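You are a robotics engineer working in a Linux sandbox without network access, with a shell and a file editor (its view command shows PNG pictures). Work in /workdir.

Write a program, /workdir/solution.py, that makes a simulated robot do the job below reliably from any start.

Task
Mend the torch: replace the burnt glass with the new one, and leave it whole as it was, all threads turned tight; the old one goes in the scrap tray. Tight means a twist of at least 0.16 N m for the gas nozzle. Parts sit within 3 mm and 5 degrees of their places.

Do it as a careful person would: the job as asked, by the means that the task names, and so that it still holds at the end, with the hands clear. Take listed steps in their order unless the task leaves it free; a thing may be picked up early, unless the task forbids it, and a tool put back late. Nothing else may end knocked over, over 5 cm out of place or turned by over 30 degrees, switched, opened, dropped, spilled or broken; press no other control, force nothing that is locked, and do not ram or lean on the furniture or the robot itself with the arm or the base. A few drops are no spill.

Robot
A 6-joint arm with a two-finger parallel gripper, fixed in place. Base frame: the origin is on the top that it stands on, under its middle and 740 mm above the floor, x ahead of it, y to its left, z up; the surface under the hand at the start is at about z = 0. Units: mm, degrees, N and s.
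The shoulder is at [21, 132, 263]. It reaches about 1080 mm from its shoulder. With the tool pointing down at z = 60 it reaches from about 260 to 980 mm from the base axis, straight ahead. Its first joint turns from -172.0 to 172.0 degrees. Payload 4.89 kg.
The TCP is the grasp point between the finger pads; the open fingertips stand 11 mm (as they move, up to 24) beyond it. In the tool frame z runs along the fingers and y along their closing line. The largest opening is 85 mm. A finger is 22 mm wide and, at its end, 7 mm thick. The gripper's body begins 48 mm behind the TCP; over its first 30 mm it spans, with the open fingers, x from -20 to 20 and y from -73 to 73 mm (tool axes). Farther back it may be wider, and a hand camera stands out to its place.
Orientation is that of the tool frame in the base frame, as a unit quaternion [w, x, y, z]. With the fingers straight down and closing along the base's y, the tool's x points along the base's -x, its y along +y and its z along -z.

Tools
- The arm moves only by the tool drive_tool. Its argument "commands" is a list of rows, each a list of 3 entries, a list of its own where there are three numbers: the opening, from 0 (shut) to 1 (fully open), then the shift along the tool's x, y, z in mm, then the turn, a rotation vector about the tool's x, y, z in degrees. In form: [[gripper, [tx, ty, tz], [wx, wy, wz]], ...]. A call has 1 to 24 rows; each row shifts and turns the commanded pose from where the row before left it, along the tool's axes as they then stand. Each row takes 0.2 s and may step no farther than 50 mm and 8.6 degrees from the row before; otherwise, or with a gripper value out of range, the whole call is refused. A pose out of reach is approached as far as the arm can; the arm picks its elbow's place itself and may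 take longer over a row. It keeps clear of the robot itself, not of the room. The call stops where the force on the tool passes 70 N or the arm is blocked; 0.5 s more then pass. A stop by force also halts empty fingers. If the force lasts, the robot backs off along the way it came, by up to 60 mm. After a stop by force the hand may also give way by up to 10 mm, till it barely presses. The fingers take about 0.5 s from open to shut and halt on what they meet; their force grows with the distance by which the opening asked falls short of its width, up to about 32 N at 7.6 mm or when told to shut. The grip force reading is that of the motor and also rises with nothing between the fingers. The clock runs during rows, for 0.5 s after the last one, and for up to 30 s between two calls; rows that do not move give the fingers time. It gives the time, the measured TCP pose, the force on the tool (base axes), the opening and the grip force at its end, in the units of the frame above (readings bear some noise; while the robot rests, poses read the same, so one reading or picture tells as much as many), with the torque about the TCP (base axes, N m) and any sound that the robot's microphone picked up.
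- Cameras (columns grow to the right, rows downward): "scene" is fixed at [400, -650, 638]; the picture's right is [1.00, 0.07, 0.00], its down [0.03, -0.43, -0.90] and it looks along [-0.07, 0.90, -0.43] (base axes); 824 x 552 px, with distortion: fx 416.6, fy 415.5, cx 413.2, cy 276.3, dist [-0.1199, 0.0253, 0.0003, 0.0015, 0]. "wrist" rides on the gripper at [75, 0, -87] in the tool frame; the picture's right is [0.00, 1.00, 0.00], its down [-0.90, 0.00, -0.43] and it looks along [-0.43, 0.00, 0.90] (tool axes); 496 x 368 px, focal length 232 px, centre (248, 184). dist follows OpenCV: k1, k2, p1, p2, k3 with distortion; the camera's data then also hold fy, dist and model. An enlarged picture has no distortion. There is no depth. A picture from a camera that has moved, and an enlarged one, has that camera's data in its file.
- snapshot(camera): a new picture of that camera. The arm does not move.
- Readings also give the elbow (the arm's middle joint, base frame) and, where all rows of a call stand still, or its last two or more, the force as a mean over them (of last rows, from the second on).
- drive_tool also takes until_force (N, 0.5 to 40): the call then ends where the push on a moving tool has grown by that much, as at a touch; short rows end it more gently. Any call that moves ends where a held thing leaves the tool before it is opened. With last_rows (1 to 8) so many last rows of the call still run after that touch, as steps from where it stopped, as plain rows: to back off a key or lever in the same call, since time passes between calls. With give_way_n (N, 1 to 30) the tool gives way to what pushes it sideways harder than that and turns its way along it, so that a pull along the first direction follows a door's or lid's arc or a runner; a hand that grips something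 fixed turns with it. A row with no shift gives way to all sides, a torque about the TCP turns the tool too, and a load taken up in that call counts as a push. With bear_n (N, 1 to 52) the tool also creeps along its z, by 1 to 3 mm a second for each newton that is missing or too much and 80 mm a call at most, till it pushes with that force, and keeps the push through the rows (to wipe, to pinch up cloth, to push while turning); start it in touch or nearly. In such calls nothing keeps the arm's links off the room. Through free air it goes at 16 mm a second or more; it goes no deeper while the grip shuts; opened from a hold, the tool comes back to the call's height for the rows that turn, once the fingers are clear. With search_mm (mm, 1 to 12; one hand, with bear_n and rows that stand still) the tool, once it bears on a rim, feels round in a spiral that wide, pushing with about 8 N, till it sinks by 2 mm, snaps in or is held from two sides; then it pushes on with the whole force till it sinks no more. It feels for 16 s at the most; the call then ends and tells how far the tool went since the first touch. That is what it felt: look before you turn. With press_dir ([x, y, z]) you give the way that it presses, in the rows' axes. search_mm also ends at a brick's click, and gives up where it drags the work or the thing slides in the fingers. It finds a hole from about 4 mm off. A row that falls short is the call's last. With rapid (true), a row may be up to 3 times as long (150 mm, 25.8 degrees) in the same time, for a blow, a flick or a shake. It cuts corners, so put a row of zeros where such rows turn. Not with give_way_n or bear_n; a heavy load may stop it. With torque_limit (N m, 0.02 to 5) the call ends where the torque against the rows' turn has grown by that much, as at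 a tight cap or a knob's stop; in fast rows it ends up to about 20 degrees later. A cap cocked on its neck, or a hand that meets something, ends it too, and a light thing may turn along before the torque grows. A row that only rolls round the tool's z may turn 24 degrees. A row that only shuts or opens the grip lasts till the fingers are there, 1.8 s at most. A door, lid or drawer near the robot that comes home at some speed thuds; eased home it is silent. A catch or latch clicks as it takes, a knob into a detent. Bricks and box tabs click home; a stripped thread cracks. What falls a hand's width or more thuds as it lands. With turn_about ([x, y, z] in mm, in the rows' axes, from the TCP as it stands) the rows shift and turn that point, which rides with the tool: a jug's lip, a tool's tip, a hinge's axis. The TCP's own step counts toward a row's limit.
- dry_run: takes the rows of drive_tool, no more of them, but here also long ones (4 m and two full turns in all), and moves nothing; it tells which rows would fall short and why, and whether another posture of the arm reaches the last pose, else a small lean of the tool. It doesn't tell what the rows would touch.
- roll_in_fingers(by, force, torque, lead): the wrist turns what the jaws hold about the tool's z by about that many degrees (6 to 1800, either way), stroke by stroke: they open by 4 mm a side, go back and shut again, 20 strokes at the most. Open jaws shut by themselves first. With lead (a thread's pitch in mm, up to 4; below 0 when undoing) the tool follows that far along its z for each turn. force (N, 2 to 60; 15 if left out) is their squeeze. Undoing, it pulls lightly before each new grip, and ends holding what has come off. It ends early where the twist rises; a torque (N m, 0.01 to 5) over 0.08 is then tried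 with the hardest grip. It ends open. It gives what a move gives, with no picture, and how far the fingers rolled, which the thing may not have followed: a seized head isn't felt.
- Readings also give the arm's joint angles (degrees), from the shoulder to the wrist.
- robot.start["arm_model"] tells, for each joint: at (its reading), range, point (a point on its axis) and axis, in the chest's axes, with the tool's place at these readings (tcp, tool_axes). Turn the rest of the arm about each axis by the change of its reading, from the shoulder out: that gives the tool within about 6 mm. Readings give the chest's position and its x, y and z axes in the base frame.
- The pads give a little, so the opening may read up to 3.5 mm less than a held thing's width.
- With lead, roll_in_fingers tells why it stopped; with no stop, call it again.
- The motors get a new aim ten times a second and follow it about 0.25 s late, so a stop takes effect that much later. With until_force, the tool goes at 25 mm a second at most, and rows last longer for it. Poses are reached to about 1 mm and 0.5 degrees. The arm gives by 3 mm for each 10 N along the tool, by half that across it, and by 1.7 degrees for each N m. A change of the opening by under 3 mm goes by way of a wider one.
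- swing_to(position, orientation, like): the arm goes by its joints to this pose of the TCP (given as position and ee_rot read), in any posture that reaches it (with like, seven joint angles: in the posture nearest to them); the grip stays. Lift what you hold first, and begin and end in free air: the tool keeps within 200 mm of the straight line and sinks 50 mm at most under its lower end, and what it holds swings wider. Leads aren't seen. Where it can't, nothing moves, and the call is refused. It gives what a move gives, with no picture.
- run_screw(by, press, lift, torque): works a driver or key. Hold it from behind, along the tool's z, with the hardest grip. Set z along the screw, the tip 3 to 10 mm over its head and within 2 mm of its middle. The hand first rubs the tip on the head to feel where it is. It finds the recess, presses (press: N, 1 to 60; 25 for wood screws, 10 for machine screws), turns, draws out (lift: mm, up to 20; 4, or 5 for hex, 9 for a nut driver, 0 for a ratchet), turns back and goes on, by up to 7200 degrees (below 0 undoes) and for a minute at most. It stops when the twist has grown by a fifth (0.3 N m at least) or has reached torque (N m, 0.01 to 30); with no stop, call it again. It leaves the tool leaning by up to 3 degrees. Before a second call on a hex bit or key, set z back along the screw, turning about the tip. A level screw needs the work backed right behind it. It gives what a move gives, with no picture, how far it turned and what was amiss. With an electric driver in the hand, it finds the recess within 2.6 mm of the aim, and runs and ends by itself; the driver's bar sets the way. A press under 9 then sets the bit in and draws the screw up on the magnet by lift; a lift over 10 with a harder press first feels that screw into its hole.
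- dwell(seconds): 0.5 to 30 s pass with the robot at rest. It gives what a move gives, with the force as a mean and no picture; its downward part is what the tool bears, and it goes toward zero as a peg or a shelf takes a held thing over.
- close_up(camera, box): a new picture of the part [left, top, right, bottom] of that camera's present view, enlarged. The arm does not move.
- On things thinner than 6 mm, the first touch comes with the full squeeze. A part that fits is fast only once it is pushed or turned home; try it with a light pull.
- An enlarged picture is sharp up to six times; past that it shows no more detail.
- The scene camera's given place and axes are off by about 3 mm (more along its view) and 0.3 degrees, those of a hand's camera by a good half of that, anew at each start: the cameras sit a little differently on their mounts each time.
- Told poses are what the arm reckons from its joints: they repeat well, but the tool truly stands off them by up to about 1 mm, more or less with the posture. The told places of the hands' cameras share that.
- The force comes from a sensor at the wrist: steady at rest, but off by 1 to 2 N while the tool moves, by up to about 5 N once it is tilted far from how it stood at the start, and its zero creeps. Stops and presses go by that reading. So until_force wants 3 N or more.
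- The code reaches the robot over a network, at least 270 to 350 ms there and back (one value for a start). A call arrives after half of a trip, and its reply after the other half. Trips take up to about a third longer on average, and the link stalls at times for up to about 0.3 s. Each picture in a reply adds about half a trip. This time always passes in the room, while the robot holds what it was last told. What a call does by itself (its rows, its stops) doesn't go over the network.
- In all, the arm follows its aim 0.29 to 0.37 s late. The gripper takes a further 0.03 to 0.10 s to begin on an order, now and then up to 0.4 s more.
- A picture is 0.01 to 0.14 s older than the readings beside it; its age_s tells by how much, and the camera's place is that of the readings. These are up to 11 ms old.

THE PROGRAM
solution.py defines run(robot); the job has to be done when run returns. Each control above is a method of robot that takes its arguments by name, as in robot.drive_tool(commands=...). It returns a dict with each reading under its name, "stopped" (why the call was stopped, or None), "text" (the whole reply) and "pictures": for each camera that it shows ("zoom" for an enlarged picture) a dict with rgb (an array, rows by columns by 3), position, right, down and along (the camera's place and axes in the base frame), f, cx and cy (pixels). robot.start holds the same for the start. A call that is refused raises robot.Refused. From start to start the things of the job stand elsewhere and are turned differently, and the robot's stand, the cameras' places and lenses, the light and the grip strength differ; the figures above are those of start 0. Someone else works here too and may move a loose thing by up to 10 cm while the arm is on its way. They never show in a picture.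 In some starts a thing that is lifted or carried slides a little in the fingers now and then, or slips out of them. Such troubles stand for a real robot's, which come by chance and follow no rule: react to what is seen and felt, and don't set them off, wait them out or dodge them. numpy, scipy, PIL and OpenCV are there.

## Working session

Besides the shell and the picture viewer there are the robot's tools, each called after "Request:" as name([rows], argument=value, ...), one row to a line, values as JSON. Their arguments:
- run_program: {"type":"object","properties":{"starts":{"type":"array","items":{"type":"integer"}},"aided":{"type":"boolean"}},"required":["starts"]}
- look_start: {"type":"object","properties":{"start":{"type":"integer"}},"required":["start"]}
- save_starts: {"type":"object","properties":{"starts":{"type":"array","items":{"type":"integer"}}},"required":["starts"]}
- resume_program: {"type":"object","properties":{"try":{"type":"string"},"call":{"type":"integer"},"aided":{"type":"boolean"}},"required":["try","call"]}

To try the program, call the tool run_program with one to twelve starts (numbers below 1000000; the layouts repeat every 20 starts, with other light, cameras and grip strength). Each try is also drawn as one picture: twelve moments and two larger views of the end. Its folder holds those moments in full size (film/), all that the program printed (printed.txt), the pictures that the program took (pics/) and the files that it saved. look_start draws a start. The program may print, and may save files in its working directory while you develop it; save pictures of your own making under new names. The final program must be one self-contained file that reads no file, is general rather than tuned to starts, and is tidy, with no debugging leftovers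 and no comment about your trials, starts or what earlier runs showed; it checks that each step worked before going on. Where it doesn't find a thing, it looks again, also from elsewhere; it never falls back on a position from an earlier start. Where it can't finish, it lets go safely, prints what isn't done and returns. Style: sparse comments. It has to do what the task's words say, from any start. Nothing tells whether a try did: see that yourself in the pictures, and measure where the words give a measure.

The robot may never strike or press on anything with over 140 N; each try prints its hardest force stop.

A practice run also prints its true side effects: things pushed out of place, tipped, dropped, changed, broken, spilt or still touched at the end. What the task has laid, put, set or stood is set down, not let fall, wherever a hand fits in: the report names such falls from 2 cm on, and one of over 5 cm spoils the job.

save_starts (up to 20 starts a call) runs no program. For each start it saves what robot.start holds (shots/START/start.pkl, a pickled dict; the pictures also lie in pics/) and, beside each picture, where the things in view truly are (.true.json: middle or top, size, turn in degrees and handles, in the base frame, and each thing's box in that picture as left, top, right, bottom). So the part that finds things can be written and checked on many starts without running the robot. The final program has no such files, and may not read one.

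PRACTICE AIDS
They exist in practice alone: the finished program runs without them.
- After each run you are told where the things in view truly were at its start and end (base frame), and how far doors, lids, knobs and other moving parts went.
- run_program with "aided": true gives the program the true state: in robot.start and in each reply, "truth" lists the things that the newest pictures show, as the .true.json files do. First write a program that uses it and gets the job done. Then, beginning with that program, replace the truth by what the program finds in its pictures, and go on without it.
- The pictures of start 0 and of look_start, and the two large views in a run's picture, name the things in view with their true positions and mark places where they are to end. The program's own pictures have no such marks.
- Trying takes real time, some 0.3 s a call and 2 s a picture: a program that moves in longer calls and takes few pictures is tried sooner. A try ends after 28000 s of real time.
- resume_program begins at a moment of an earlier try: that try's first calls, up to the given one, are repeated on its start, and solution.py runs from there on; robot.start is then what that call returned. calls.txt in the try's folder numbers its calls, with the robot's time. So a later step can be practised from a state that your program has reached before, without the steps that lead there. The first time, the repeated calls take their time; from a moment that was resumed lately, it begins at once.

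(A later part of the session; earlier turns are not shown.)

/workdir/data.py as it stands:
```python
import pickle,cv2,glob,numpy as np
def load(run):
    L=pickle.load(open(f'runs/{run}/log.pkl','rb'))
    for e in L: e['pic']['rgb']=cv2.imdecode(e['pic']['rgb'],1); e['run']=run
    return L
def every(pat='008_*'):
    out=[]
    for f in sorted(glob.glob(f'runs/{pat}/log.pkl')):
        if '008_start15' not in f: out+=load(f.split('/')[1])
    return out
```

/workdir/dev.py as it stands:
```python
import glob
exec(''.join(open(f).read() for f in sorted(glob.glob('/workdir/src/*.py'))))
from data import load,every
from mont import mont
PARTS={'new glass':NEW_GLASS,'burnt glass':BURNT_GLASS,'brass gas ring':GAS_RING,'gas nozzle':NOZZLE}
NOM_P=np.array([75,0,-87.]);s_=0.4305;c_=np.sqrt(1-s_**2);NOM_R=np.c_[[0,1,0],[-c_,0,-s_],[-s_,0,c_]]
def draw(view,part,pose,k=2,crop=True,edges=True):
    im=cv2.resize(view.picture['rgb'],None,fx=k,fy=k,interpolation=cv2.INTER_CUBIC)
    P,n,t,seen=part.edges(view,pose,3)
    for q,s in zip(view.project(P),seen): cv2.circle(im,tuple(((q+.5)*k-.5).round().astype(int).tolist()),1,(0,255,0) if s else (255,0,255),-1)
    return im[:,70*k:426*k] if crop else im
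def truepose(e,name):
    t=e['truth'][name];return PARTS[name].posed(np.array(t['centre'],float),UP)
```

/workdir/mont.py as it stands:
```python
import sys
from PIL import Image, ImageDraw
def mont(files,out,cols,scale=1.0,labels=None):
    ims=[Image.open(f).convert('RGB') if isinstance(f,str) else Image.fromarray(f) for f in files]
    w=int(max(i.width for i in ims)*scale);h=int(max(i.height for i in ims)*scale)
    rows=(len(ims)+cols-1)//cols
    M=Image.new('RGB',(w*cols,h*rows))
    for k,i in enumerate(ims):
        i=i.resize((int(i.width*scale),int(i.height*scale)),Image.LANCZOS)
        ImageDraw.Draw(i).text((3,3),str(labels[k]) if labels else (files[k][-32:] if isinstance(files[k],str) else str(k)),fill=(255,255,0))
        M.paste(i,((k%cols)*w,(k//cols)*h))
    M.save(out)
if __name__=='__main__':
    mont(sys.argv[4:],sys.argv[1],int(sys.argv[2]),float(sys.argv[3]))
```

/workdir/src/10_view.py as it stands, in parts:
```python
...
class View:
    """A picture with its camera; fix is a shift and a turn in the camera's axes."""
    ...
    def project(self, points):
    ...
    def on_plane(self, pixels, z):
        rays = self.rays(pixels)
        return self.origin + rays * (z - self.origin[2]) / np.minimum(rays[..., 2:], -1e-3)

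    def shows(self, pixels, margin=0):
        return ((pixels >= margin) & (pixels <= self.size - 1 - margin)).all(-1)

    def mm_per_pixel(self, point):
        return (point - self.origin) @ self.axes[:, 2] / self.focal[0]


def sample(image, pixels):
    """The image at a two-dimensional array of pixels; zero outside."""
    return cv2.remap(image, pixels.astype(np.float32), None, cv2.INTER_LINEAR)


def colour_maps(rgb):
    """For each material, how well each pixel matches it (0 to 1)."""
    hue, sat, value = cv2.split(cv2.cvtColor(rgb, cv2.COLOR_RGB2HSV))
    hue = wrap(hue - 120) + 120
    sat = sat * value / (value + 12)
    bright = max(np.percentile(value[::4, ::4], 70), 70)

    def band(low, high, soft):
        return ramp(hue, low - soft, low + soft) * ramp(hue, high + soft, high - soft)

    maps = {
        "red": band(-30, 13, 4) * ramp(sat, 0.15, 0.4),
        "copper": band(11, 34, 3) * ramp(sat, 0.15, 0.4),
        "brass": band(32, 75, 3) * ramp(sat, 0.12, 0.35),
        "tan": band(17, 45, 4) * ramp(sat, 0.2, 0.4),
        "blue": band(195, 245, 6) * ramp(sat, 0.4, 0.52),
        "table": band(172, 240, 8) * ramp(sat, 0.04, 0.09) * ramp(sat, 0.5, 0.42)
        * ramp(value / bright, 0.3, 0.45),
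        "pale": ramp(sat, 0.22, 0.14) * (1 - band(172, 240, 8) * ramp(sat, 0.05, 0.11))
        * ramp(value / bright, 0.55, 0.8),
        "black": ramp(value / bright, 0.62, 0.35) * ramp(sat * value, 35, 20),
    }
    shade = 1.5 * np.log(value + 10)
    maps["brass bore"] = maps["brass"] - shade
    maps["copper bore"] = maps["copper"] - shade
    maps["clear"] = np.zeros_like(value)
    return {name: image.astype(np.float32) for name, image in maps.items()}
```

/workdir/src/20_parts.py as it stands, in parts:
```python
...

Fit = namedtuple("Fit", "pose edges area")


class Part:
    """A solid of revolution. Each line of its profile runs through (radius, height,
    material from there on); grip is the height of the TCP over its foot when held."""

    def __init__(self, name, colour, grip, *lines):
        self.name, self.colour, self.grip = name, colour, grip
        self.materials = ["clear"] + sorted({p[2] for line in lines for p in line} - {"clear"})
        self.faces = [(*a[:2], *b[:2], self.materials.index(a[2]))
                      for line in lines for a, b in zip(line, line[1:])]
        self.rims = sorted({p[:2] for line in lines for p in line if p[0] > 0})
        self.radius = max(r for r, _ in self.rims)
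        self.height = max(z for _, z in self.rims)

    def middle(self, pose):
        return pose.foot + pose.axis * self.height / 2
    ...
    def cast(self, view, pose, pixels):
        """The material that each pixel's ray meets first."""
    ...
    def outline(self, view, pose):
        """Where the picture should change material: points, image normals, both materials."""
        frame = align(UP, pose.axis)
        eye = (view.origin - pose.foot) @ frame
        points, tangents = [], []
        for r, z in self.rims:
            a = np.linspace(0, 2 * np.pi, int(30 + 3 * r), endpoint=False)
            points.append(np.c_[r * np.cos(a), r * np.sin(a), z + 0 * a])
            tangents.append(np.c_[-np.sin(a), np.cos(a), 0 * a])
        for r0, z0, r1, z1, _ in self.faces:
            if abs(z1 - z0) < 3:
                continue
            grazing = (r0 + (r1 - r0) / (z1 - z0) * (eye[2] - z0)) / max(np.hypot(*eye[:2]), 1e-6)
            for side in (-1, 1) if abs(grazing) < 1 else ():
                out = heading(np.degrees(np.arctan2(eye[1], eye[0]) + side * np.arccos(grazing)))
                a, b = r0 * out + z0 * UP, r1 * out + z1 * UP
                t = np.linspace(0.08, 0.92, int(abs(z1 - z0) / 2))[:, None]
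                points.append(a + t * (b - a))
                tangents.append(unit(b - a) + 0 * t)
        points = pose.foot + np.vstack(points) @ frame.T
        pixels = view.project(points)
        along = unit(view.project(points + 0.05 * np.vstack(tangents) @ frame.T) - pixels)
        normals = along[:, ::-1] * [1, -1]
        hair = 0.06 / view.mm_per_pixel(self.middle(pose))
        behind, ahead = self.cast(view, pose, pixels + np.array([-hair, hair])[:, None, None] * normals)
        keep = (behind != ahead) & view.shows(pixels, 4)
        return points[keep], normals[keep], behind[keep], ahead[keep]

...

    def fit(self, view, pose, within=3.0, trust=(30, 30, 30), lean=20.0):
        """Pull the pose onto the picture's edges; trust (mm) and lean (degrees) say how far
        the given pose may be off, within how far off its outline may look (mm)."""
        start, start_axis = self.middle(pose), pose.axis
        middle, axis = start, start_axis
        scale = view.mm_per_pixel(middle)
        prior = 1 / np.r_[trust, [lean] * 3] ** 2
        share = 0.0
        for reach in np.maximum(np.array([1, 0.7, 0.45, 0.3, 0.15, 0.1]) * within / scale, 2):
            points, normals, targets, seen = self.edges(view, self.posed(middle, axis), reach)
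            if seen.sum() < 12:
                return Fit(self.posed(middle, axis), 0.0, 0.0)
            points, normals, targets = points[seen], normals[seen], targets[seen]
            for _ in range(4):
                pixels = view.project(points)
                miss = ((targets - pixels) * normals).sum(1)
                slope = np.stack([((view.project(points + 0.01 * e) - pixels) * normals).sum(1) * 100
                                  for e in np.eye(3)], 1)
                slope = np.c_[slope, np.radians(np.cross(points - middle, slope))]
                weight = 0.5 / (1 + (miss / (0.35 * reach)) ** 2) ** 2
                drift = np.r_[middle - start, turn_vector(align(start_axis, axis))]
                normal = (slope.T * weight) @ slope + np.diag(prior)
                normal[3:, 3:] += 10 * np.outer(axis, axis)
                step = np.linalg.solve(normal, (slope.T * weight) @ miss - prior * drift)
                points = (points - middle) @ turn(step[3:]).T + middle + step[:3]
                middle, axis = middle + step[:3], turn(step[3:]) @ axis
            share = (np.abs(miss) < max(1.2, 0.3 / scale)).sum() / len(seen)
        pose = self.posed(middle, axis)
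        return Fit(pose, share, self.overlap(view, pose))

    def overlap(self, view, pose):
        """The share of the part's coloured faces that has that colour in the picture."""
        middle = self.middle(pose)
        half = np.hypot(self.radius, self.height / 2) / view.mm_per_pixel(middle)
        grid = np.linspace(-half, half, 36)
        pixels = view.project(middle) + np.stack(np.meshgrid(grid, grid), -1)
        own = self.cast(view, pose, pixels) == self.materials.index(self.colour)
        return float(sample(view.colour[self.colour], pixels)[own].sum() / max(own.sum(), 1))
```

View /workdir/v/a.png

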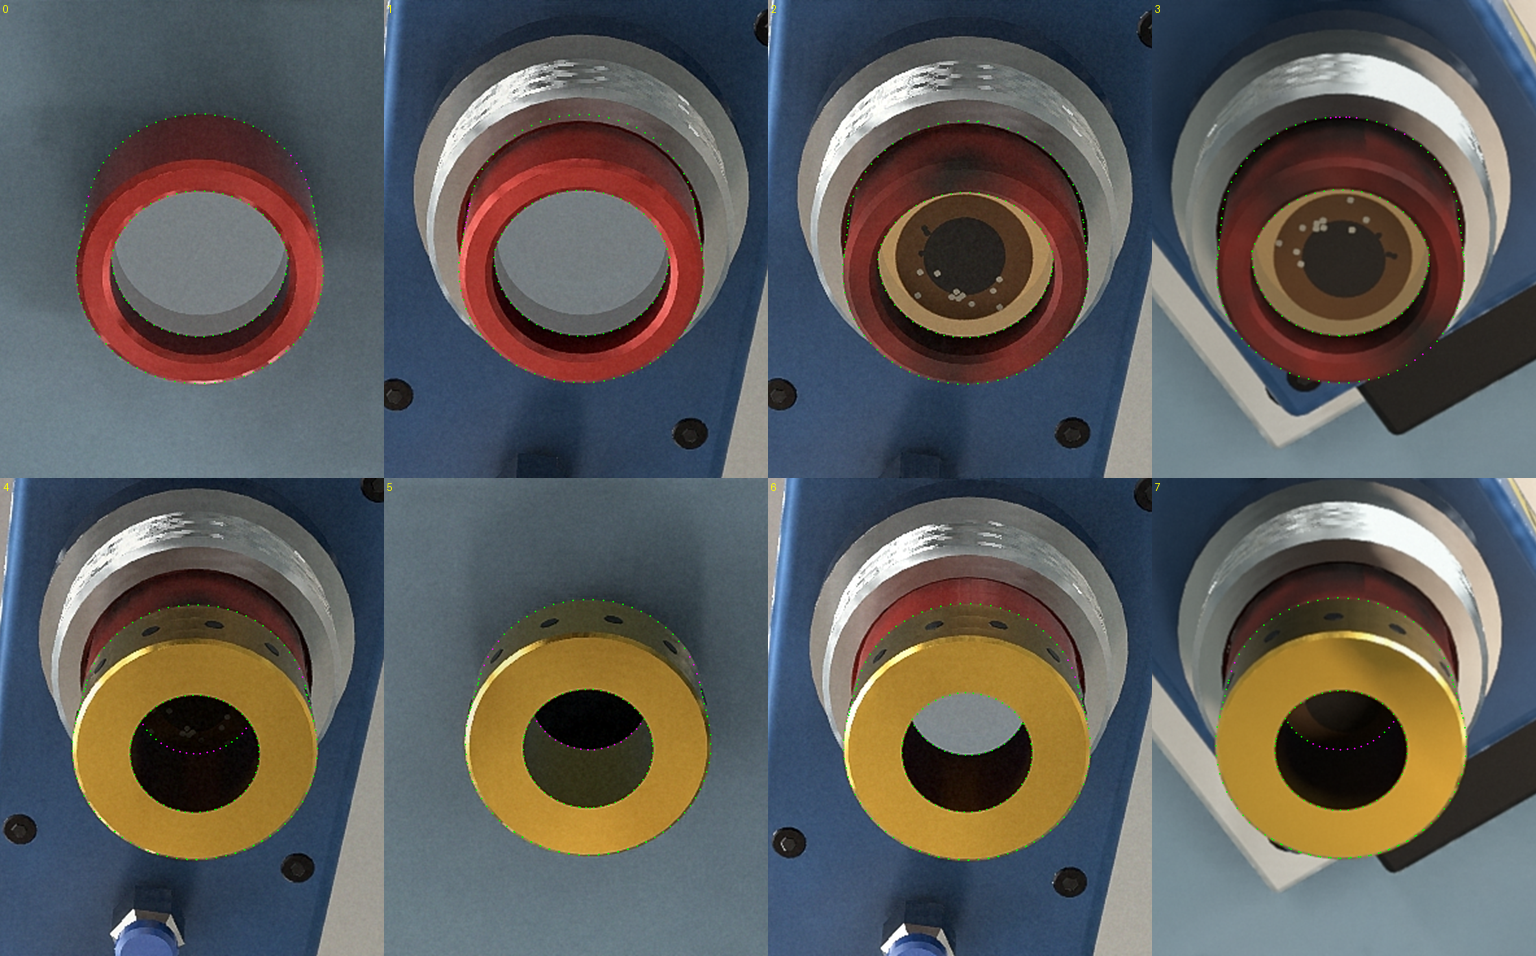

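```bash
cd /workdir && cat > t5.py <<'E'
from dev import *
import pickle
S=[pickle.load(open(f'shots/{s}/start.pkl','rb')) for s in range(20)]
print(S[0]['arm_model']); print([k for k in S[0]])
for s,r in enumerate(S): 
    m=r['arm_model']
    print(s,r['position'],r['joint angles'],r['chest position'],r['chest axes'][0],np.round(r['pictures']['scene']['position']))
def paint(v):
    col={'red':(255,0,0),'copper':(255,128,0),'brass':(255,255,0),'blue':(0,0,255),'table':(0,160,160),'pale':(255,255,255),'black':(90,0,90)}
    return np.clip(sum(v.colour[k][...,None]*np.array(c) for k,c in col.items()),0,255).astype(np.uint8)
ims=[]
for s in (1,4,7,10,13,15,16,18):
    v=View(S[s]['pictures']['wrist']);ims+=[v.picture['rgb'],paint(v)]
mont(ims,'v/a.png',4,.7)
E
python3 t5.py
```

```text
{'at': [16.57, -3.2, 0.0, 101.58, 98.44, 90.04, 16.49], 'range': [[-170.0, 170.0], [-95.0, 112.0], [0.0, 0.0], [2.0, 164.0], [-66.0, 273.0], [-170.0, 170.0], [-175.0, 175.0]], 'point': [[60.0, 0.0, 0.0], [20.7, 132.3, 0.0], [20.7, 132.3, 0.0], [35.3, 0.0, 424.4], [407.0, 110.5, 367.2], [370.8, 232.3, 367.2], [466.7, 260.7, 267.3]], 'axis': [[0.0, 0.0, 1.0], [-0.2851, 0.9585, 0.0], [0.0, 0.0, 0.0], [-0.2851, 0.9585, 0.0], [0.2851, -0.9585, 0.0], [-0.9585, -0.2851, -0.0009], [0.0011, -0.0004, -1.0]], 'slides': [False, False, False, False, False, False, False], 'tcp': [466.9, 260.7, 125.3], 'tool_axes': [[-1.0, -0.0014, -0.0011], [-0.0014, 1.0, -0.0004], [0.0011, -0.0004, -1.0]]}
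['stopped', 'text', 'time', 'position', 'ee_rot', 'wrist_force', 'wrist_torque', 'gripper_width', 'grip_force', 'joint angles', 'elbow', 'chest position', 'chest axes', 'pictures', 'arm_model']
0 [466.9, 260.7, 388.3] [16.6, -3.2, 0.0, 101.6, 98.4, 90.0, 16.5] [0.0, -0.0, 263.1] [1.0, 0.0, 0.0] [ 400. -650.  638.]
1 [535.2, 229.5, 349.3] [11.1, 4.1, 0.0, 100.1, 104.2, 90.0, 11.1] [0.2, 0.1, 263.0] [1.0, 0.0, 0.0] [ 220. -500.  638.]
2 [248.8, 464.7, 350.8] [52.4, 0.4, 0.0, 103.7, 104.1, 90.0, 52.5] [-0.2, -0.1, 263.1] [1.0, 0.0, 0.0] [400. 500. 638.]
3 [535.9, -59.2, 412.4] [-23.3, -4.1, 0.0, 98.8, 94.7, 90.0, -23.3] [-0.0, 0.0, 263.1] [1.0, 0.0, 0.0] [  50. -650.  798.]
4 [511.0, -46.6, 436.0] [-23.1, -7.9, 0.0, 98.8, 90.8, 90.0, -23.1] [0.1, -0.1, 263.0] [1.0, 0.0, 0.0] [ 400. -500.  638.]
5 [546.6, -79.3, 400.4] [-25.0, -2.0, 0.0, 98.6, 96.6, 90.0, -25.0] [-0.0, 0.0, 263.0] [1.0, 0.0, 0.0] [ 220. -650.  798.]
6 [349.4, 267.0, 393.5] [22.7, -16.4, 0.0, 111.5, 95.1, 89.9, 22.7] [-0.2, 0.0, 262.9] [1.0, -0.0004, 0.0] [ 220. -650.  638.]
7 [422.6, 450.9, 333.0] [37.8, 11.5, 0.0, 93.9, 105.5, 90.0, 37.9] [0.3, 0.0, 263.0] [1.0, -0.0004, 0.0] [ 220. -500.  638.]
8 [527.1, 191.0, 437.4] [6.8, -0.8, 0.0, 92.0, 91.4, 90.0, 6.9] [0.0, -0.0, 263.1] [1.0, 0.0, 0.0] [  50. -650.  638.]
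9 [300.1, 323.9, 365.3] [34.0, -14.4, 0.0, 114.3, 99.9, 90.0, 34.1] [0.1, -0.2, 263.1] [1.0, -0.0004, 0.0] [ 400. -650.  638.]
10 [419.5, -120.4, 331.1] [-39.2, -17.2, 0.0, 121.3, 104.2, 90.0, -39.2] [-0.0, -0.2, 263.1] [1.0, 0.0, 0.0] [220. 650. 798.]
11 [496.1, 5.8, 353.4] [-17.1, -9.1, 0.0, 112.0, 102.9, 90.0, -17.1] [0.2, -0.0, 263.0] [1.0, 0.0, 0.0] [  50. -500.  638.]
12 [348.0, 435.2, 329.7] [41.8, 4.0, 0.0, 103.1, 107.2, 90.3, 41.7] [-0.1, -0.1, 263.1] [1.0, -0.0004, 0.0] [ 220. -500.  638.]
13 [613.6, 83.5, 387.0] [-5.2, 7.5, 0.0, 90.6, 98.2, 90.1, -5.3] [-0.1, 0.1, 263.0] [1.0, 0.0, 0.0] [  50. -500.  638.]
14 [594.3, -204.6, 431.2] [-34.5, 8.7, 0.0, 82.7, 91.4, 90.0, -34.4] [0.0, -0.1, 263.0] [1.0, -0.0004, 0.0] [ 220. -650.  798.]
15 [-266.0, -728.8, 437.0] [-123.8, 48.7, 0.0, 21.1, 69.8, 90.0, -123.8] [0.2, 0.1, 263.0] [1.0, 0.0004, 0.0] [ 220. -500.  798.]
16 [414.1, 307.1, 334.6] [24.3, -3.6, 0.0, 109.9, 106.3, 90.0, 24.3] [0.0, 0.1, 263.1] [1.0, -0.0004, 0.0] [ 220. -500.  638.]
17 [591.8, -212.5, 351.3] [-35.3, 10.1, 0.0, 92.9, 103.0, 90.0, -35.3] [0.1, 0.0, 263.1] [1.0, -0.0004, 0.0] [  50. -650.  798.]
18 [582.1, -202.1, 429.5] [-35.0, 7.0, 0.0, 84.9, 91.9, 90.0, -35.0] [-0.1, 0.2, 263.1] [1.0, -0.0004, 0.0] [ 220. -500.  798.]
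19 [-42.3, -558.5, 399.3] [-114.0, 8.4, 0.0, 87.8, 96.2, 90.0, -114.0] [0.1, 0.1, 263.1] [1.0, -0.0002, 0.0] [ 400. -650.  798.]
```

View /workdir/v/a.png

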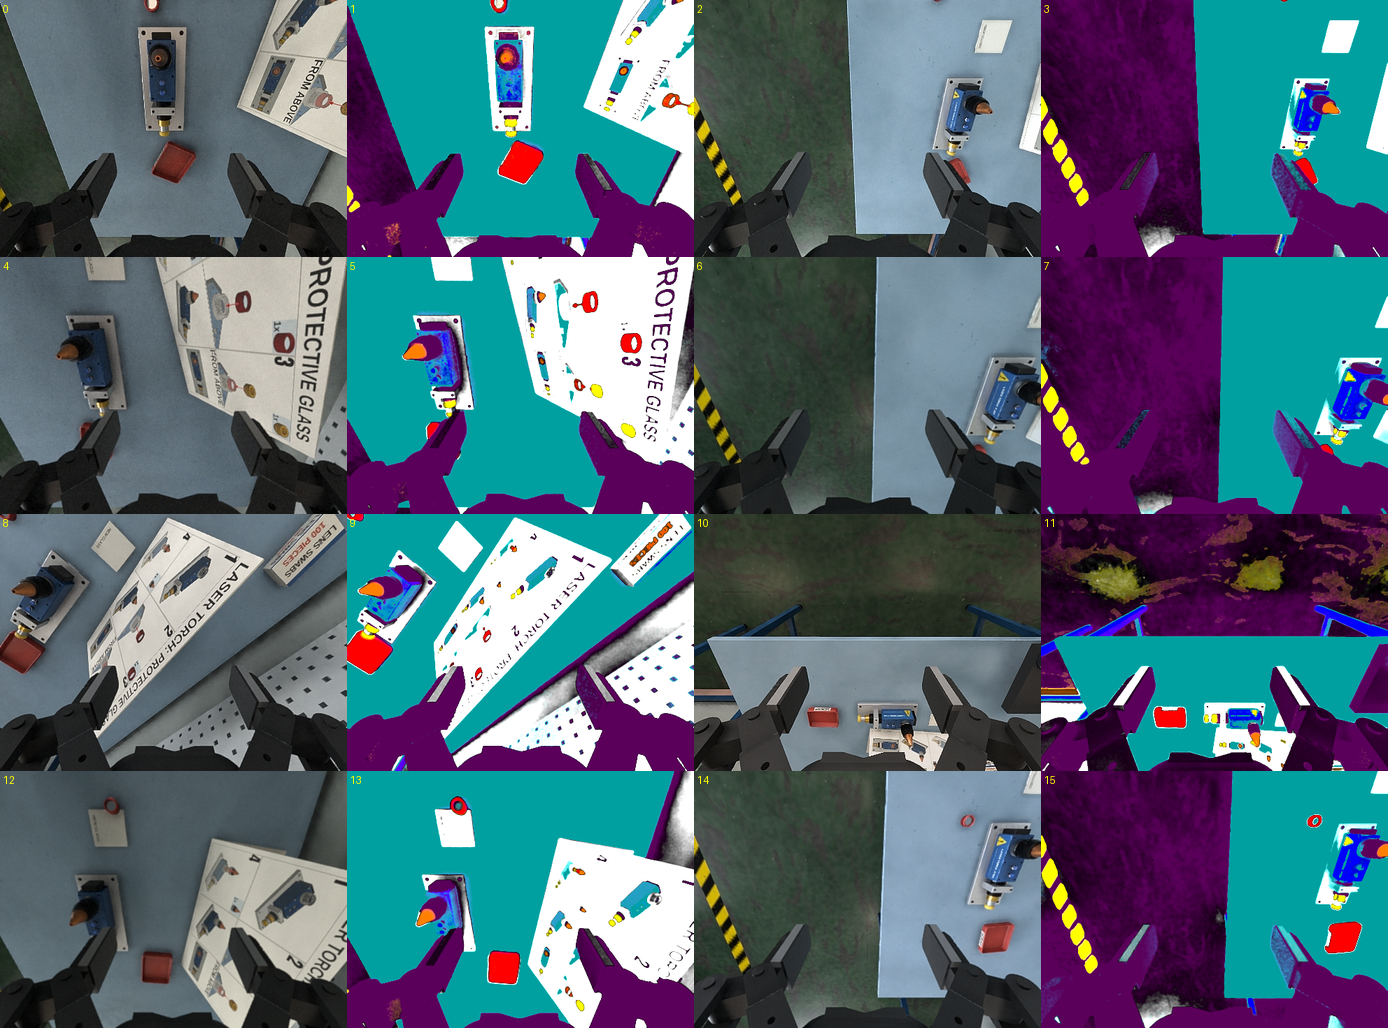

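```bash
cd /workdir && cp solution.py exp_insert.py && cat > src/00_base.py <<'E'
"""Replace the protective glass of the laser torch.

Base frame, mm and degrees. A part's pose is the middle of its foot and its axis.
"""
from collections import namedtuple

import cv2
import numpy as np
from scipy import ndimage
from scipy.optimize import least_squares
from scipy.spatial.transform import Rotation

UP = np.array([0.0, 0.0, 1.0])
ZERO = np.zeros(3)
DOWN = np.diag([-1.0, 1.0, -1.0])

HIGH = 320          # the fingers clear everything on the bench
OVER = 200          # the fingers clear the whole torch
NEAR = 60           # close looks are taken from this far behind a grasp
REACH = (270, 950)
WRIST_LIMIT = 160
PITCH = 1.5
TIGHT = 0.25        # N m
TRAY_SIZE, TRAY_FLOOR, TRAY_RIM = (100, 130), 4, 25

Pose = namedtuple("Pose", "foot axis")
Fit = namedtuple("Fit", "pose edges area")
Blob = namedtuple("Blob", "centre sides corners")


class Mishap(Exception):
    """The step went wrong and can be begun again."""


class Trouble(Exception):
    """The job can't go on."""


def unit(v):
    return v / np.maximum(np.linalg.norm(v, axis=-1, keepdims=True), 1e-9)


def turn(vector):
    return Rotation.from_rotvec(np.array(vector, float), degrees=True).as_matrix()


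def turn_vector(matrix):
    return Rotation.from_matrix(matrix).as_rotvec(degrees=True)


def angle(a, b):
    return np.degrees(np.arccos(np.clip(unit(a) @ unit(b), -1, 1)))


def align(a, b):
    """The least rotation that takes direction a to b."""
    normal = np.cross(a, b)
    if np.linalg.norm(normal) < 1e-9:
        normal = np.cross(a, [1, 0.3, 0.1])
    return turn(unit(normal) * angle(a, b))


def wrap(degrees):
    return (degrees + 180) % 360 - 180


def heading(degrees):
    return np.array([np.cos(np.radians(degrees)), np.sin(np.radians(degrees)), 0.0])


def bearing(v):
    return np.degrees(np.arctan2(v[1], v[0]))


def at(point, z):
    return np.array([point[0], point[1], z], float)


def apart(a, b):
    return np.hypot(a[..., 0] - b[..., 0], a[..., 1] - b[..., 1])


def ramp(x, zero, one):
    return np.clip((x - zero) / (one - zero), 0, 1)


def grid(centre, half, pitch):
    """A square of points on the table."""
    x, y = np.meshgrid(*[np.arange(-half, half + 1, pitch)] * 2)
    return np.stack([centre[0] + x, centre[1] + y, np.zeros(x.shape)], -1)


E
python3 - <<'E'
import re
p='/workdir/src/10_view.py';s=open(p).read()
s=s.replace('''        return (point - self.origin) @ self.axes[:, 2] / self.focal[0]

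''','''        return (point - self.origin) @ self.axes[:, 2] / self.focal[0]

    def match(self, colour, points):
        """How well the picture has that colour at a two-dimensional array of points."""
        ahead = unit(points - self.origin) @ self.axes[:, 2] > 0.4
        return sample(self.colour[colour], self.project(points)) * ahead

    def blobs(self, colour, z, hidden=False):
        """The patches of a colour, measured as if they lay at height z."""
        mask = ((self.colour[colour] > 0.4) & ~np.array(hidden)).astype(np.uint8)
        mask = cv2.morphologyEx(mask, cv2.MORPH_CLOSE, np.ones((3, 3)))
        for contour in cv2.findContours(mask, cv2.RETR_EXTERNAL, cv2.CHAIN_APPROX_NONE)[0]:
            if len(contour) >= 8:
                box = cv2.minAreaRect(self.on_plane(contour[:, 0], z)[:, :2].astype(np.float32))
                yield Blob(at(box[0], z), np.sort(box[1]), cv2.boxPoints(box))

''')
s=s.replace('''    maps["clear"] = np.zeros_like(value)
''','''    maps["pane"] = ramp(sat, 0.42, 0.3) * ramp(value / bright, 0.25, 0.45)
    maps["soot"] = np.maximum(maps["tan"], maps["black"])
    maps["clear"] = np.zeros_like(value)
''')
open(p,'w').write(s)
p='/workdir/src/20_parts.py';s=open(p).read()
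s=s.replace('''Fit = namedtuple("Fit", "pose edges area")


''','')
a=s.index('    """A solid of');b=s.index('        self.materials =')
s=s[:a]+'''    """A solid of revolution. Each line of its profile runs through (radius, height, material
    from there on). grip: the TCP's height over its foot; seat: its foot's height in the torch;
    entry: the height at which it first meets the torch; lying: its lean when toppled."""

    def __init__(self, name, colours, lines, grip, seat, entry, lying=90):
        self.name, self.colours = name, colours
        self.grip, self.seat, self.entry, self.lying = grip, seat, entry, lying
'''+s[b:]
s=s.replace('''        self.height = max(z for _, z in self.rims)
''','''        self.height = max(z for _, z in self.rims)
        self.opening = (2 * self.radius + 17) / 85
''')
s=s.replace('heading(np.degrees(np.arctan2(eye[1], eye[0]) + side * np.arccos(grazing)))','heading(bearing(eye) + side * np.degrees(np.arccos(grazing)))')
s=s.replace('trust=(30, 30, 30)','trust=10.0').replace('np.r_[trust, [lean] * 3]','np.repeat([trust, lean], 3)')
a=s.index('    def overlap')
s=s[:a]+'''    def overlap(self, view, pose):
        """The least share of any of the part's own colours that the picture bears out."""
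        middle = self.middle(pose)
        half = np.hypot(self.radius, self.height / 2) / view.mm_per_pixel(middle)
        steps = np.linspace(-half, half, 36)
        pixels = view.project(middle) + np.stack(np.meshgrid(steps, steps), -1)
        found = self.cast(view, pose, pixels)
        shares = []
        for colour in self.colours:
            own = (found == self.materials.index(colour)) & view.shows(pixels)
            if own.sum() > 25:
                shares.append(float(sample(view.colour[colour], pixels)[own].mean()))
        return min(shares, default=0.0)


'''
open(p,'w').write(s)
E
cat > src/25_shapes.py <<'E'
def glass(name, pane):
    lines = [[(10.9, 0, "red"), (14, 0, "red"), (14.9, 1.8, "red"), (14.9, 18, "red"),
              (10.9, 18, "red"), (10.9, 13, pane), (0, 13, pane)],
             [(10.9, 0, "red"), (10.9, 10, pane), (0, 10, pane)]]
    return Part(name, ("red", pane), lines, grip=32.5, seat=82, entry=88)


NEW_GLASS, BURNT_GLASS = glass("new glass", "pane"), glass("burnt glass", "soot")
GAS_RING = Part("brass gas ring", ("brass",),
                [[(7.9, 0, "brass"), (10.7, 0, "brass"), (10.7, 5, "brass"), (14.9, 5, "brass"),
                  (15, 16.8, "brass"), (14.5, 17.5, "brass"), (7.9, 17.5, "brass bore"),
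                  (7.9, 0, "brass")]],
                grip=31, seat=94.6, entry=100)
NOZZLE = Part("gas nozzle", ("copper", "black"),
              [[(0, 30, "black"), (20.3, 30, "black"), (20.3, 0, "black"), (23.9, 0, "black"),
                (23.9, 21.7, "black"), (22.4, 22, "black"), (20.9, 34, "black"), (17, 37.1, "black"),
                (14.6, 37.1, "copper"), (14.6, 42.9, "copper"), (4.44, 72, "copper"),
                (2.86, 72, "copper bore"), (2.86, 60, "copper bore"), (0, 60, "copper")]],
              grip=29, seat=80, entry=112, lying=114)


E
cat > t6.py <<'E'
from dev import *
import pickle,time
FIX=pickle.load(open('fix.pkl','rb'))
D=every()
rng=np.random.default_rng(0)
np.set_printoptions(precision=2,suppress=True,linewidth=200)
for e in D:
    tag=e['tag'];name=[n for n in PARTS if tag.startswith(n)]
    if tag.startswith('nozzle'): name=['gas nozzle']
    if not name or e['run'] not in('008_start1','008_start11','008_start19'): continue
    if tag in('nozzle far','nozzle near') and rng.random()<.7: continue
    p=PARTS[name[0]];v=View(e['pic'],FIX[e['run']][:6]);t=truepose(e,name[0])
    if tag.endswith(('hand','hover')): t=Pose(e['p']+e['R'][:,2]*p.grip,-e['R'][:,2])
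    t0=time.time()
    f=p.fit(v,Pose(t.foot+rng.normal(0,1.2,3),t.axis),within=5,lean=10)
    dt=time.time()-t0
    other={'new glass':BURNT_GLASS,'burnt glass':NEW_GLASS}.get(name[0])
    print(e['run'][9:],tag.ljust(22),'%.2f %.2f'%f[1:],e['R'].T@(p.middle(f.pose)-p.middle(t)),'lean',e['R'].T@turn_vector(align(UP,f.pose.axis)),'%.2fs'%dt,'other %.2f'%other.overlap(v,f.pose) if other else '')
E
python3 t6.py
```

```text
1 nozzle near            0.78 0.90 [ 0.8  -0.58  1.29] lean [-0.08  0.23 -0.  ] 0.03s 
1 nozzle near            0.88 0.88 [-2.05  0.5   1.01] lean [0.05 0.03 0.  ] 0.04s 
1 nozzle hand            0.60 0.95 [-1.7   1.63  2.33] lean [0.05 0.04 0.  ] 0.03s 
1 gas nozzle hand        0.25 0.69 [ 3.84 -0.18 -5.12] lean [-0.69 -1.06  0.  ] 0.03s 
1 gas nozzle put         0.86 0.87 [-0.44  1.25  1.11] lean [ 0.02  0.09 -0.  ] 0.03s 
1 brass gas ring high    0.92 0.96 [-1.32  1.27  0.46] lean [-0.3  -0.03 -0.  ] 0.02s 
1 brass gas ring low     0.86 0.95 [-1.16  1.32  0.53] lean [ 0.39  0.03 -0.  ] 0.02s 
1 brass gas ring hand    0.84 0.96 [-1.37  1.36  1.86] lean [ 0.36 -0.44 -0.  ] 0.02s 
1 brass gas ring put     0.73 0.92 [-0.52  2.06  1.74] lean [ 0.59  0.2  -0.  ] 0.02s 
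1 burnt glass high       0.85 0.85 [-1.19  1.6   1.7 ] lean [ 0.95 -1.95  0.  ] 0.02s other 0.11
1 burnt glass low        0.71 0.86 [-0.57  1.55  0.97] lean [ 0.04 -0.02 -0.  ] 0.02s other 0.08
1 burnt glass hand       0.70 0.83 [-1.04  1.71  2.01] lean [-0.18  0.1   0.  ] 0.02s other 0.20
1 burnt glass put        0.39 0.91 [-0.64  1.52  1.17] lean [ 0.02 -0.14  0.  ] 0.02s other 0.19
1 new glass high         0.92 0.86 [1.39 0.79 0.36] lean [-0.16 -0.45 -0.  ] 0.02s other 0.00
1 new glass low          0.89 0.92 [0.96 0.53 0.89] lean [ 0.04  0.33 -0.  ] 0.02s other 0.00
1 new glass hand         0.90 0.93 [-1.    1.51  2.23] lean [ 0.33  0.24 -0.  ] 0.02s other 0.00
1 new glass hover        0.88 0.94 [-1.    1.36  2.37] lean [ 0.41  0.24 -0.  ] 0.02s other 0.00
1 new glass put          0.73 0.96 [-0.77  1.71  0.5 ] lean [ 0.03  0.11 -0.  ] 0.02s other 0.01
1 brass gas ring high    0.72 1.00 [-4.75  2.54 10.93] lean [ -2.85 -11.81  -0.06] 0.02s 
1 brass gas ring low     0.72 0.92 [-0.59  2.21  1.65] lean [ 0.69  0.25 -0.  ] 0.02s 
1 brass gas ring hand    0.84 0.96 [-0.41  1.18  1.87] lean [-0.06 -0.25 -0.  ] 0.02s 
1 brass gas ring hover   0.84 0.95 [-0.86  1.48  1.67] lean [0.49 0.02 0.  ] 0.02s 
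1 brass gas ring put     0.94 0.94 [-0.77  1.23  0.8 ] lean [ 0.03 -0.37  0.  ] 0.02s 
1 gas nozzle high        0.96 0.76 [-0.22  1.05  0.95] lean [0.04 0.08 0.  ] 0.03s 
1 gas nozzle low         0.90 0.88 [-0.7   0.94  0.84] lean [0.   0.09 0.  ] 0.03s 
1 gas nozzle hand        0.70 0.95 [-0.25  1.51  2.49] lean [ 0.27 -0.02 -0.  ] 0.03s 
1 nozzle end             0.79 0.88 [-1.47  1.4   1.09] lean [0.02 0.   0.  ] 0.03s 
11 nozzle far             0.86 0.65 [ 1.24  0.85 -0.93] lean [ 0.06 -0.12 -0.  ] 0.03s 
11 nozzle far             0.70 0.62 [ 0.85 -1.05 -0.16] lean [-0.09 -0.09  0.  ] 0.03s 
11 nozzle far             0.83 0.66 [-0.97 -0.83 -0.53] lean [-0.04 -0.07 -0.  ] 0.03s 
11 nozzle far             0.84 0.69 [-0.79  1.04 -0.8 ] lean [ 0.01 -0.18  0.  ] 0.03s 
11 nozzle near            0.87 0.87 [-0.53  1.19 -1.03] lean [ 0.02 -0.21 -0.  ] 0.03s 
11 nozzle near            0.81 0.87 [ 1.36 -1.08 -0.95] lean [-0.03 -0.11 -0.  ] 0.03s 
11 nozzle near            0.81 0.83 [ 1.68  0.97 -1.14] lean [-0.04 -0.17  0.  ] 0.03s 
11 nozzle hand            0.65 0.95 [ 0.86 -1.28  0.7 ] lean [-0.02  0.08  0.  ] 0.03s 
11 gas nozzle hand        0.79 0.94 [ 0.43 -1.64  6.32] lean [-0.78  0.53  0.  ] 0.03s 
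11 gas nozzle put         0.88 0.86 [ 0.9  -1.14 -1.14] lean [ 0.   -0.12 -0.  ] 0.03s 
11 brass gas ring high    0.83 0.94 [ 0.53 -1.37 -1.94] lean [ 0.72  0.58 -0.01] 0.02s 
11 brass gas ring low     0.87 0.95 [ 0.62 -1.26 -1.44] lean [-0.02 -0.09 -0.  ] 0.02s 
11 brass gas ring hand    0.87 0.97 [ 1.39 -1.09 -1.34] lean [-0.15 -0.35 -0.  ] 0.02s 
11 brass gas ring put     0.76 0.93 [ 0.06 -1.22 -0.16] lean [-0.47  0.19  0.  ] 0.02s 
11 burnt glass high       0.77 0.76 [ 0.17 -1.53 -0.22] lean [-0.25 -1.43 -0.01] 0.02s other 0.13
11 burnt glass low        0.74 0.81 [ 0.2  -1.39 -0.89] lean [-0.11 -0.43  0.  ] 0.03s other 0.11
11 burnt glass hand       0.72 0.86 [-0.66 -0.97  0.02] lean [-0.16 -0.61  0.  ] 0.02s other 0.07
11 burnt glass put        0.39 0.92 [ 0.48 -0.64 -1.53] lean [ 0.07 -0.05  0.  ] 0.02s other 0.08
11 new glass high         0.86 0.96 [-1.63  0.65  2.76] lean [  1.74 -12.78   0.03] 0.02s other 0.07
11 new glass low          0.85 0.91 [ 1.61  0.81 -0.83] lean [ 0.11 -0.11 -0.  ] 0.02s other 0.01
11 new glass hand         0.85 0.93 [ 0.41 -1.11  0.06] lean [-0.06 -0.08 -0.  ] 0.02s other 0.00
11 new glass hover        0.84 0.95 [ 0.3  -1.44  0.04] lean [0.06 0.   0.  ] 0.02s other 0.01
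11 new glass put          0.73 0.98 [ 1.22 -1.61 -1.21] lean [-0.12 -0.4  -0.  ] 0.02s other 0.02
11 brass gas ring high    0.77 0.99 [-4.1  -0.79  7.47] lean [ -4.76 -11.92   0.01] 0.02s 
11 brass gas ring low     0.77 0.93 [-0.01 -1.58 -0.14] lean [-0.2  0.2 -0. ] 0.02s 
11 brass gas ring hand    0.88 0.96 [-0.33 -1.19 -0.26] lean [ 0.24 -0.12  0.  ] 0.02s 
11 brass gas ring hover   0.87 0.96 [-0.12 -1.2  -0.01] lean [-0.09 -0.48 -0.  ] 0.02s 
11 brass gas ring put     0.96 0.95 [ 0.54 -1.08 -1.22] lean [ 0.02 -0.64  0.  ] 0.02s 
11 gas nozzle high        0.95 0.75 [ 0.4  -1.2  -0.58] lean [-0.02  0.01 -0.  ] 0.03s 
11 gas nozzle low         0.90 0.87 [ 0.71 -1.22 -0.95] lean [-0.03 -0.16  0.  ] 0.03s 
11 gas nozzle hand        0.72 0.94 [ 0.91 -0.96  0.03] lean [ 0.1  -0.04  0.  ] 0.03s 
11 nozzle end             0.85 0.87 [ 0.33 -1.22 -1.1 ] lean [ 0.02 -0.09  0.  ] 0.03s 
19 nozzle far             0.79 0.63 [ 0.77 -1.97 -0.35] lean [ 0.09 -0.07  0.  ] 0.03s 
19 nozzle near            0.81 0.85 [ 2.19  0.71 -0.9 ] lean [ 0.02 -0.18 -0.  ] 0.03s 
19 nozzle hand            0.66 0.96 [-0.47 -1.46  0.49] lean [ 0.12  0.44 -0.  ] 0.03s 
19 gas nozzle hand        0.18 0.55 [-1.17  1.83 12.47] lean [7.11 7.79 0.02] 0.03s 
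19 gas nozzle put         0.91 0.86 [ 0.11 -1.11 -0.69] lean [ 0.03 -0.14  0.  ] 0.03s 
19 brass gas ring high    0.82 0.94 [-0.42 -1.7  -1.  ] lean [0.3  1.39 0.  ] 0.02s 
19 brass gas ring low     0.80 0.95 [-0.9  -1.85 -0.29] lean [ 0.76 -0.01 -0.  ] 0.02s 
19 brass gas ring hand    0.80 0.96 [-0.65 -1.44  0.2 ] lean [-0.41 -0.51  0.  ] 0.02s 
19 brass gas ring put     0.72 0.93 [ 0.08 -1.6   0.1 ] lean [-0.16  0.22 -0.  ] 0.02s 
19 burnt glass high       0.83 0.81 [-0.77 -1.61  0.47] lean [ 0.38 -2.23  0.01] 0.02s other 0.32
19 burnt glass low        0.68 0.84 [-1.98 -1.47  2.54] lean [-2.92  0.8   0.  ] 0.02s other 0.17
19 burnt glass hand       0.59 0.83 [ 0.4  -1.77  0.65] lean [-0.16 -0.44 -0.  ] 0.03s other 0.09
19 burnt glass put        0.39 0.93 [ 0.29 -1.67 -1.14] lean [ 0.08 -0.31 -0.  ] 0.02s other 0.23
19 new glass high         0.97 0.93 [-0.73  0.49 -0.63] lean [-0.15 -0.32 -0.  ] 0.02s other 0.02
19 new glass low          0.99 0.96 [-0.39  0.65 -0.7 ] lean [ 0.16 -0.12  0.  ] 0.02s other 0.01
19 new glass hand         0.87 0.94 [ 0.9  -1.27  0.6 ] lean [ 0.16  0.44 -0.  ] 0.02s other 0.03
19 new glass hover        0.84 0.95 [ 0.72 -1.57  0.02] lean [0.09 0.49 0.  ] 0.03s other 0.02
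19 new glass put          0.79 0.97 [-0.66 -1.27 -0.71] lean [ 0.15 -0.58 -0.  ] 0.02s other 0.09
19 brass gas ring high    0.85 1.00 [-4.89 -0.84 10.88] lean [ -7.2  -11.91   0.03] 0.02s 
19 brass gas ring low     0.73 0.93 [-0.03 -1.52  0.25] lean [-0.2   0.11  0.  ] 0.02s 
19 brass gas ring hand    0.80 0.96 [-0.03 -1.54 -0.45] lean [-0.29 -1.07  0.  ] 0.02s 
19 brass gas ring hover   0.86 0.95 [-0.25 -1.52 -0.7 ] lean [-0.25 -0.85 -0.  ] 0.02s 
19 brass gas ring put     0.93 0.95 [-0.43 -1.35 -0.49] lean [ 0.06 -0.71  0.  ] 0.02s 
19 gas nozzle high        0.93 0.74 [-0.31 -1.31 -0.29] lean [ 0.03 -0.03  0.  ] 0.03s 
19 gas nozzle low         0.90 0.85 [-0.03 -0.92 -0.76] lean [ 0.05 -0.19  0.  ] 0.03s 
19 gas nozzle hand        0.75 0.95 [-0.66 -1.54  1.44] lean [ 0.19 -0.22 -0.  ] 0.03s 
19 nozzle end             0.86 0.86 [-0.31 -1.73 -0.72] lean [ 0.06 -0.06 -0.  ] 0.03s 
```

```bash
cd /workdir && cat > t7.py <<'E'
from dev import *
import pickle
FIX=pickle.load(open('fix.pkl','rb'))
D=every()
np.set_printoptions(precision=2,suppress=True,linewidth=200)
for run in FIX:
    S=[e for e in D if e['run']==run]
    print(run,'fix',FIX[run][:6])
    N=np.array(S[0]['truth']['gas nozzle']['centre'],float)
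    for e in S:
        if e['tag'] in('nozzle near',):
            v=View(e['pic']);f=NOZZLE.fit(v,truepose(e,'gas nozzle'),within=4,lean=2)
            print('   near: seen-true (tool)',e['R'].T@(NOZZLE.middle(f.pose)-N),'world',NOZZLE.middle(f.pose)-N,'tcp-true',e['p']-N)
    H=[];Hf=[]
    for e in S:
        n=[n for n in PARTS if e['tag'].startswith(n)]
        if n and e['tag'].endswith(('hand','hover')) and n[0]!='gas nozzle':
            p=PARTS[n[0]]
            for L,fx in((H,np.zeros(6)),(Hf,FIX[run][:6])):
                f=p.fit(View(e['pic'],fx),Pose(e['p']+e['R'][:,2]*p.grip,-e['R'][:,2]),within=4,lean=5);L.append((e['R'].T@(p.middle(f.pose)-e['p']))[1])
    print('   in hand y raw',np.array(H),'fixed',np.array(Hf))
    print('   put true-told (tool)',[np.round(e['R'].T@(np.array(e['truth'][e['tag'][:-4]]['centre'])-e['p']),1)[:2].tolist() for e in S if e['tag'].endswith('put')])
E
python3 t7.py
```

```text
008_start1 fix [ 1.18  0.1  -0.33  0.08 -0.08 -0.07]
   near: seen-true (tool) [ 0.54 -1.53  1.52] world [-0.92  1.35 -1.52] tcp-true [ 0.  -0.2 69.6]
   near: seen-true (tool) [-0.48  0.38  1.51] world [ 0.63  0.01 -1.5 ] tcp-true [ 0.1 -0.5 69.4]
   near: seen-true (tool) [-2.3  -0.45  1.23] world [ 1.73  1.58 -1.24] tcp-true [ 0.  -0.2 69.1]
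   near: seen-true (tool) [-1.61 -2.32  1.44] world [ 0.09  2.82 -1.44] tcp-true [ 0.3 -0.3 68.5]
   in hand y raw [0.33 0.68 0.49 0.34 0.16 0.45] fixed [1.36 1.71 1.51 1.36 1.19 1.48]
   put true-told (tool) [[-0.2, 0.5], [-0.3, -0.0], [-0.5, 0.8], [-0.4, -0.1], [0.9, 0.6]]
008_start11 fix [-0.42 -0.88  0.34 -0.01  0.08  0.06]
   near: seen-true (tool) [-1.13  1.38 -1.72] world [-0.82 -1.57  1.74] tcp-true [ 0.2 -0.4 68.9]
   near: seen-true (tool) [-1.12 -0.88 -1.71] world [-0.63 -1.28  1.71] tcp-true [ 0.2 -0.4 69.2]
   near: seen-true (tool) [ 0.74 -0.89 -1.63] world [-0.54 -1.03  1.62] tcp-true [-0.1 -0.2 69.1]
   near: seen-true (tool) [ 1.05  1.17 -1.82] world [-0.94 -1.27  1.81] tcp-true [-0.3 -0.1 69.3]
   in hand y raw [-0.82 -0.7  -0.84 -1.17 -0.92 -0.93] fixed [-1.09 -0.97 -1.11 -1.44 -1.19 -1.2 ]
   put true-told (tool) [[-0.2, -0.2], [1.0, 0.0], [-1.8, -0.2], [-0.3, -0.2], [-1.6, -0.1]]
008_start13 fix [-0.6   0.95 -0.44  0.06  0.14  0.1 ]
   near: seen-true (tool) [-0.06 -1.33  1.87] world [-0.32  1.29 -1.87] tcp-true [-0.3 -0.5 69. ]
   near: seen-true (tool) [1.25 0.47 1.73] world [ 0.21  1.32 -1.73] tcp-true [-0.2 -0.5 68.9]
   near: seen-true (tool) [-0.41  1.87  1.81] world [ 0.01  1.91 -1.81] tcp-true [-0.2 -0.6 68.7]
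   near: seen-true (tool) [-1.39 -0.05  1.77] world [-0.23  1.37 -1.78] tcp-true [-0.1  0.7 68.8]
   in hand y raw [1.14 1.34 1.53 1.2  1.28 1.25] fixed [0.82 1.02 1.21 0.88 0.96 0.93]
   put true-told (tool) [[1.2, 0.4], [0.3, -0.1], [-0.2, -0.4], [-0.5, -0.1], [-0.8, -0.0]]
008_start16 fix [ 0.32 -2.06  0.32  0.15  0.07 -0.01]
   near: seen-true (tool) [-1.73 -1.03 -0.35] world [-1.98 -0.38  0.35] tcp-true [ 0.3  0.3 69.5]
   near: seen-true (tool) [-2.33  0.59 -0.05] world [ 2.   -1.33  0.05] tcp-true [ 0.6 -0.1 69.5]
   near: seen-true (tool) [-3.9  -0.1  -0.22] world [2.97 2.52 0.2 ] tcp-true [ 0.1 -0.4 69.2]
   near: seen-true (tool) [-3.19 -1.53 -0.44] world [-0.99  3.4   0.43] tcp-true [-0.4 -0.3 69.2]
   in hand y raw [] fixed []
   put true-told (tool) []
008_start19 fix [-0.35 -0.63  1.07 -0.17  0.04  0.03]
   near: seen-true (tool) [ 0.16  1.83 -1.59] world [-0.91 -1.59  1.59] tcp-true [ 0.1 -0.5 69.6]
   near: seen-true (tool) [-1.13 -0.4  -1.75] world [-0.99 -0.7   1.74] tcp-true [ 0.1  0.3 68.3]
   near: seen-true (tool) [ 1.2  -1.54 -1.8 ] world [-1.86 -0.55  1.81] tcp-true [-0.5  0.3 69.9]
   near: seen-true (tool) [ 2.55  0.93 -1.92] world [-2.23 -1.56  1.91] tcp-true [-0.1 -0.3 69.1]
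   in hand y raw [-1.17 -1.51 -1.   -1.3  -1.27 -1.25] fixed [-1.44 -1.78 -1.27 -1.57 -1.54 -1.52]
   put true-told (tool) [[-0.4, -0.1], [-0.9, 0.3], [0.3, -0.2], [-0.3, 0.2], [-0.1, 0.1]]
008_start2 fix [-0.49 -0.86  0.48 -0.04 -0.09 -0.05]
   near: seen-true (tool) [-1.07  2.15 -0.73] world [ 1.09 -2.14  0.74] tcp-true [-1.   0.3 68.6]
   near: seen-true (tool) [-2.06  0.   -0.69] world [ 1.66 -1.22  0.68] tcp-true [ 0.8 -0.6 68.7]
   near: seen-true (tool) [ 0.2  -0.65 -0.91] world [ 0.41 -0.55  0.91] tcp-true [-0.5 -0.1 69.2]
   near: seen-true (tool) [ 1.12  1.57 -0.97] world [-0.03 -1.92  0.97] tcp-true [-0.6  0.4 68.9]
   in hand y raw [] fixed []
   put true-told (tool) []
008_start6 fix [ 0.04 -0.06  0.15 -0.03 -0.06 -0.03]
   near: seen-true (tool) [ 1.06  0.7  -0.03] world [1.23 0.32 0.04] tcp-true [-0.4  0.4 69.2]
   near: seen-true (tool) [-0.56  1.07  0.07] world [ 1.13  0.42 -0.08] tcp-true [ 0.1 -0.1 69.1]
   near: seen-true (tool) [-1.2  -0.37  0.19] world [ 1.08  0.64 -0.19] tcp-true [ 0.2  0.2 68.9]
   near: seen-true (tool) [ 0.48 -0.73 -0.11] world [0.85 0.22 0.12] tcp-true [ 0.3  0.2 69. ]
   in hand y raw [] fixed []
   put true-told (tool) []
008_start7 fix [-1.82 -0.37 -0.48  0.19 -0.02  0.06]
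   near: seen-true (tool) [-0.66  0.63  1.  ] world [ 0.23 -0.88 -1.  ] tcp-true [-0.4  0.7 69.2]
   near: seen-true (tool) [-0.24  3.06  1.11] world [ 1.71  2.54 -1.12] tcp-true [ 0.7 -0.2 68.9]
   near: seen-true (tool) [-2.7   3.3   0.88] world [-1.52  3.99 -0.86] tcp-true [ 0.1 -0.3 68.4]
   near: seen-true (tool) [-2.87  0.8   0.8 ] world [-2.9   0.69 -0.8 ] tcp-true [ 0.  -0.3 68.7]
   in hand y raw [] fixed []
   put true-told (tool) []
008_start9 fix [-0.21 -0.99  1.13 -0.17 -0.02  0.01]
   near: seen-true (tool) [-0.4   2.   -2.45] world [ 1.54 -1.33  2.46] tcp-true [ 0.4 -0.4 69.7]
   near: seen-true (tool) [-1.33 -0.7  -2.21] world [ 0.81 -1.26  2.22] tcp-true [ 0.2 -0.3 68.3]
   near: seen-true (tool) [ 1.46 -1.47 -2.36] world [ 0.57 -1.99  2.36] tcp-true [ 0.4 -0.2 69.9]
   near: seen-true (tool) [ 2.51  1.24 -2.15] world [ 1.58 -2.33  2.13] tcp-true [ 0.5 -0.1 68.5]
   in hand y raw [-1.49 -1.55 -1.67 -1.23 -1.65 -1.32] fixed [-1.76 -1.82 -1.94 -1.5  -1.91 -1.59]
   put true-told (tool) [[-0.6, -0.2], [-0.2, -0.3], [-0.1, -0.7], [-0.7, 0.2], [-1.3, -0.8]]
```

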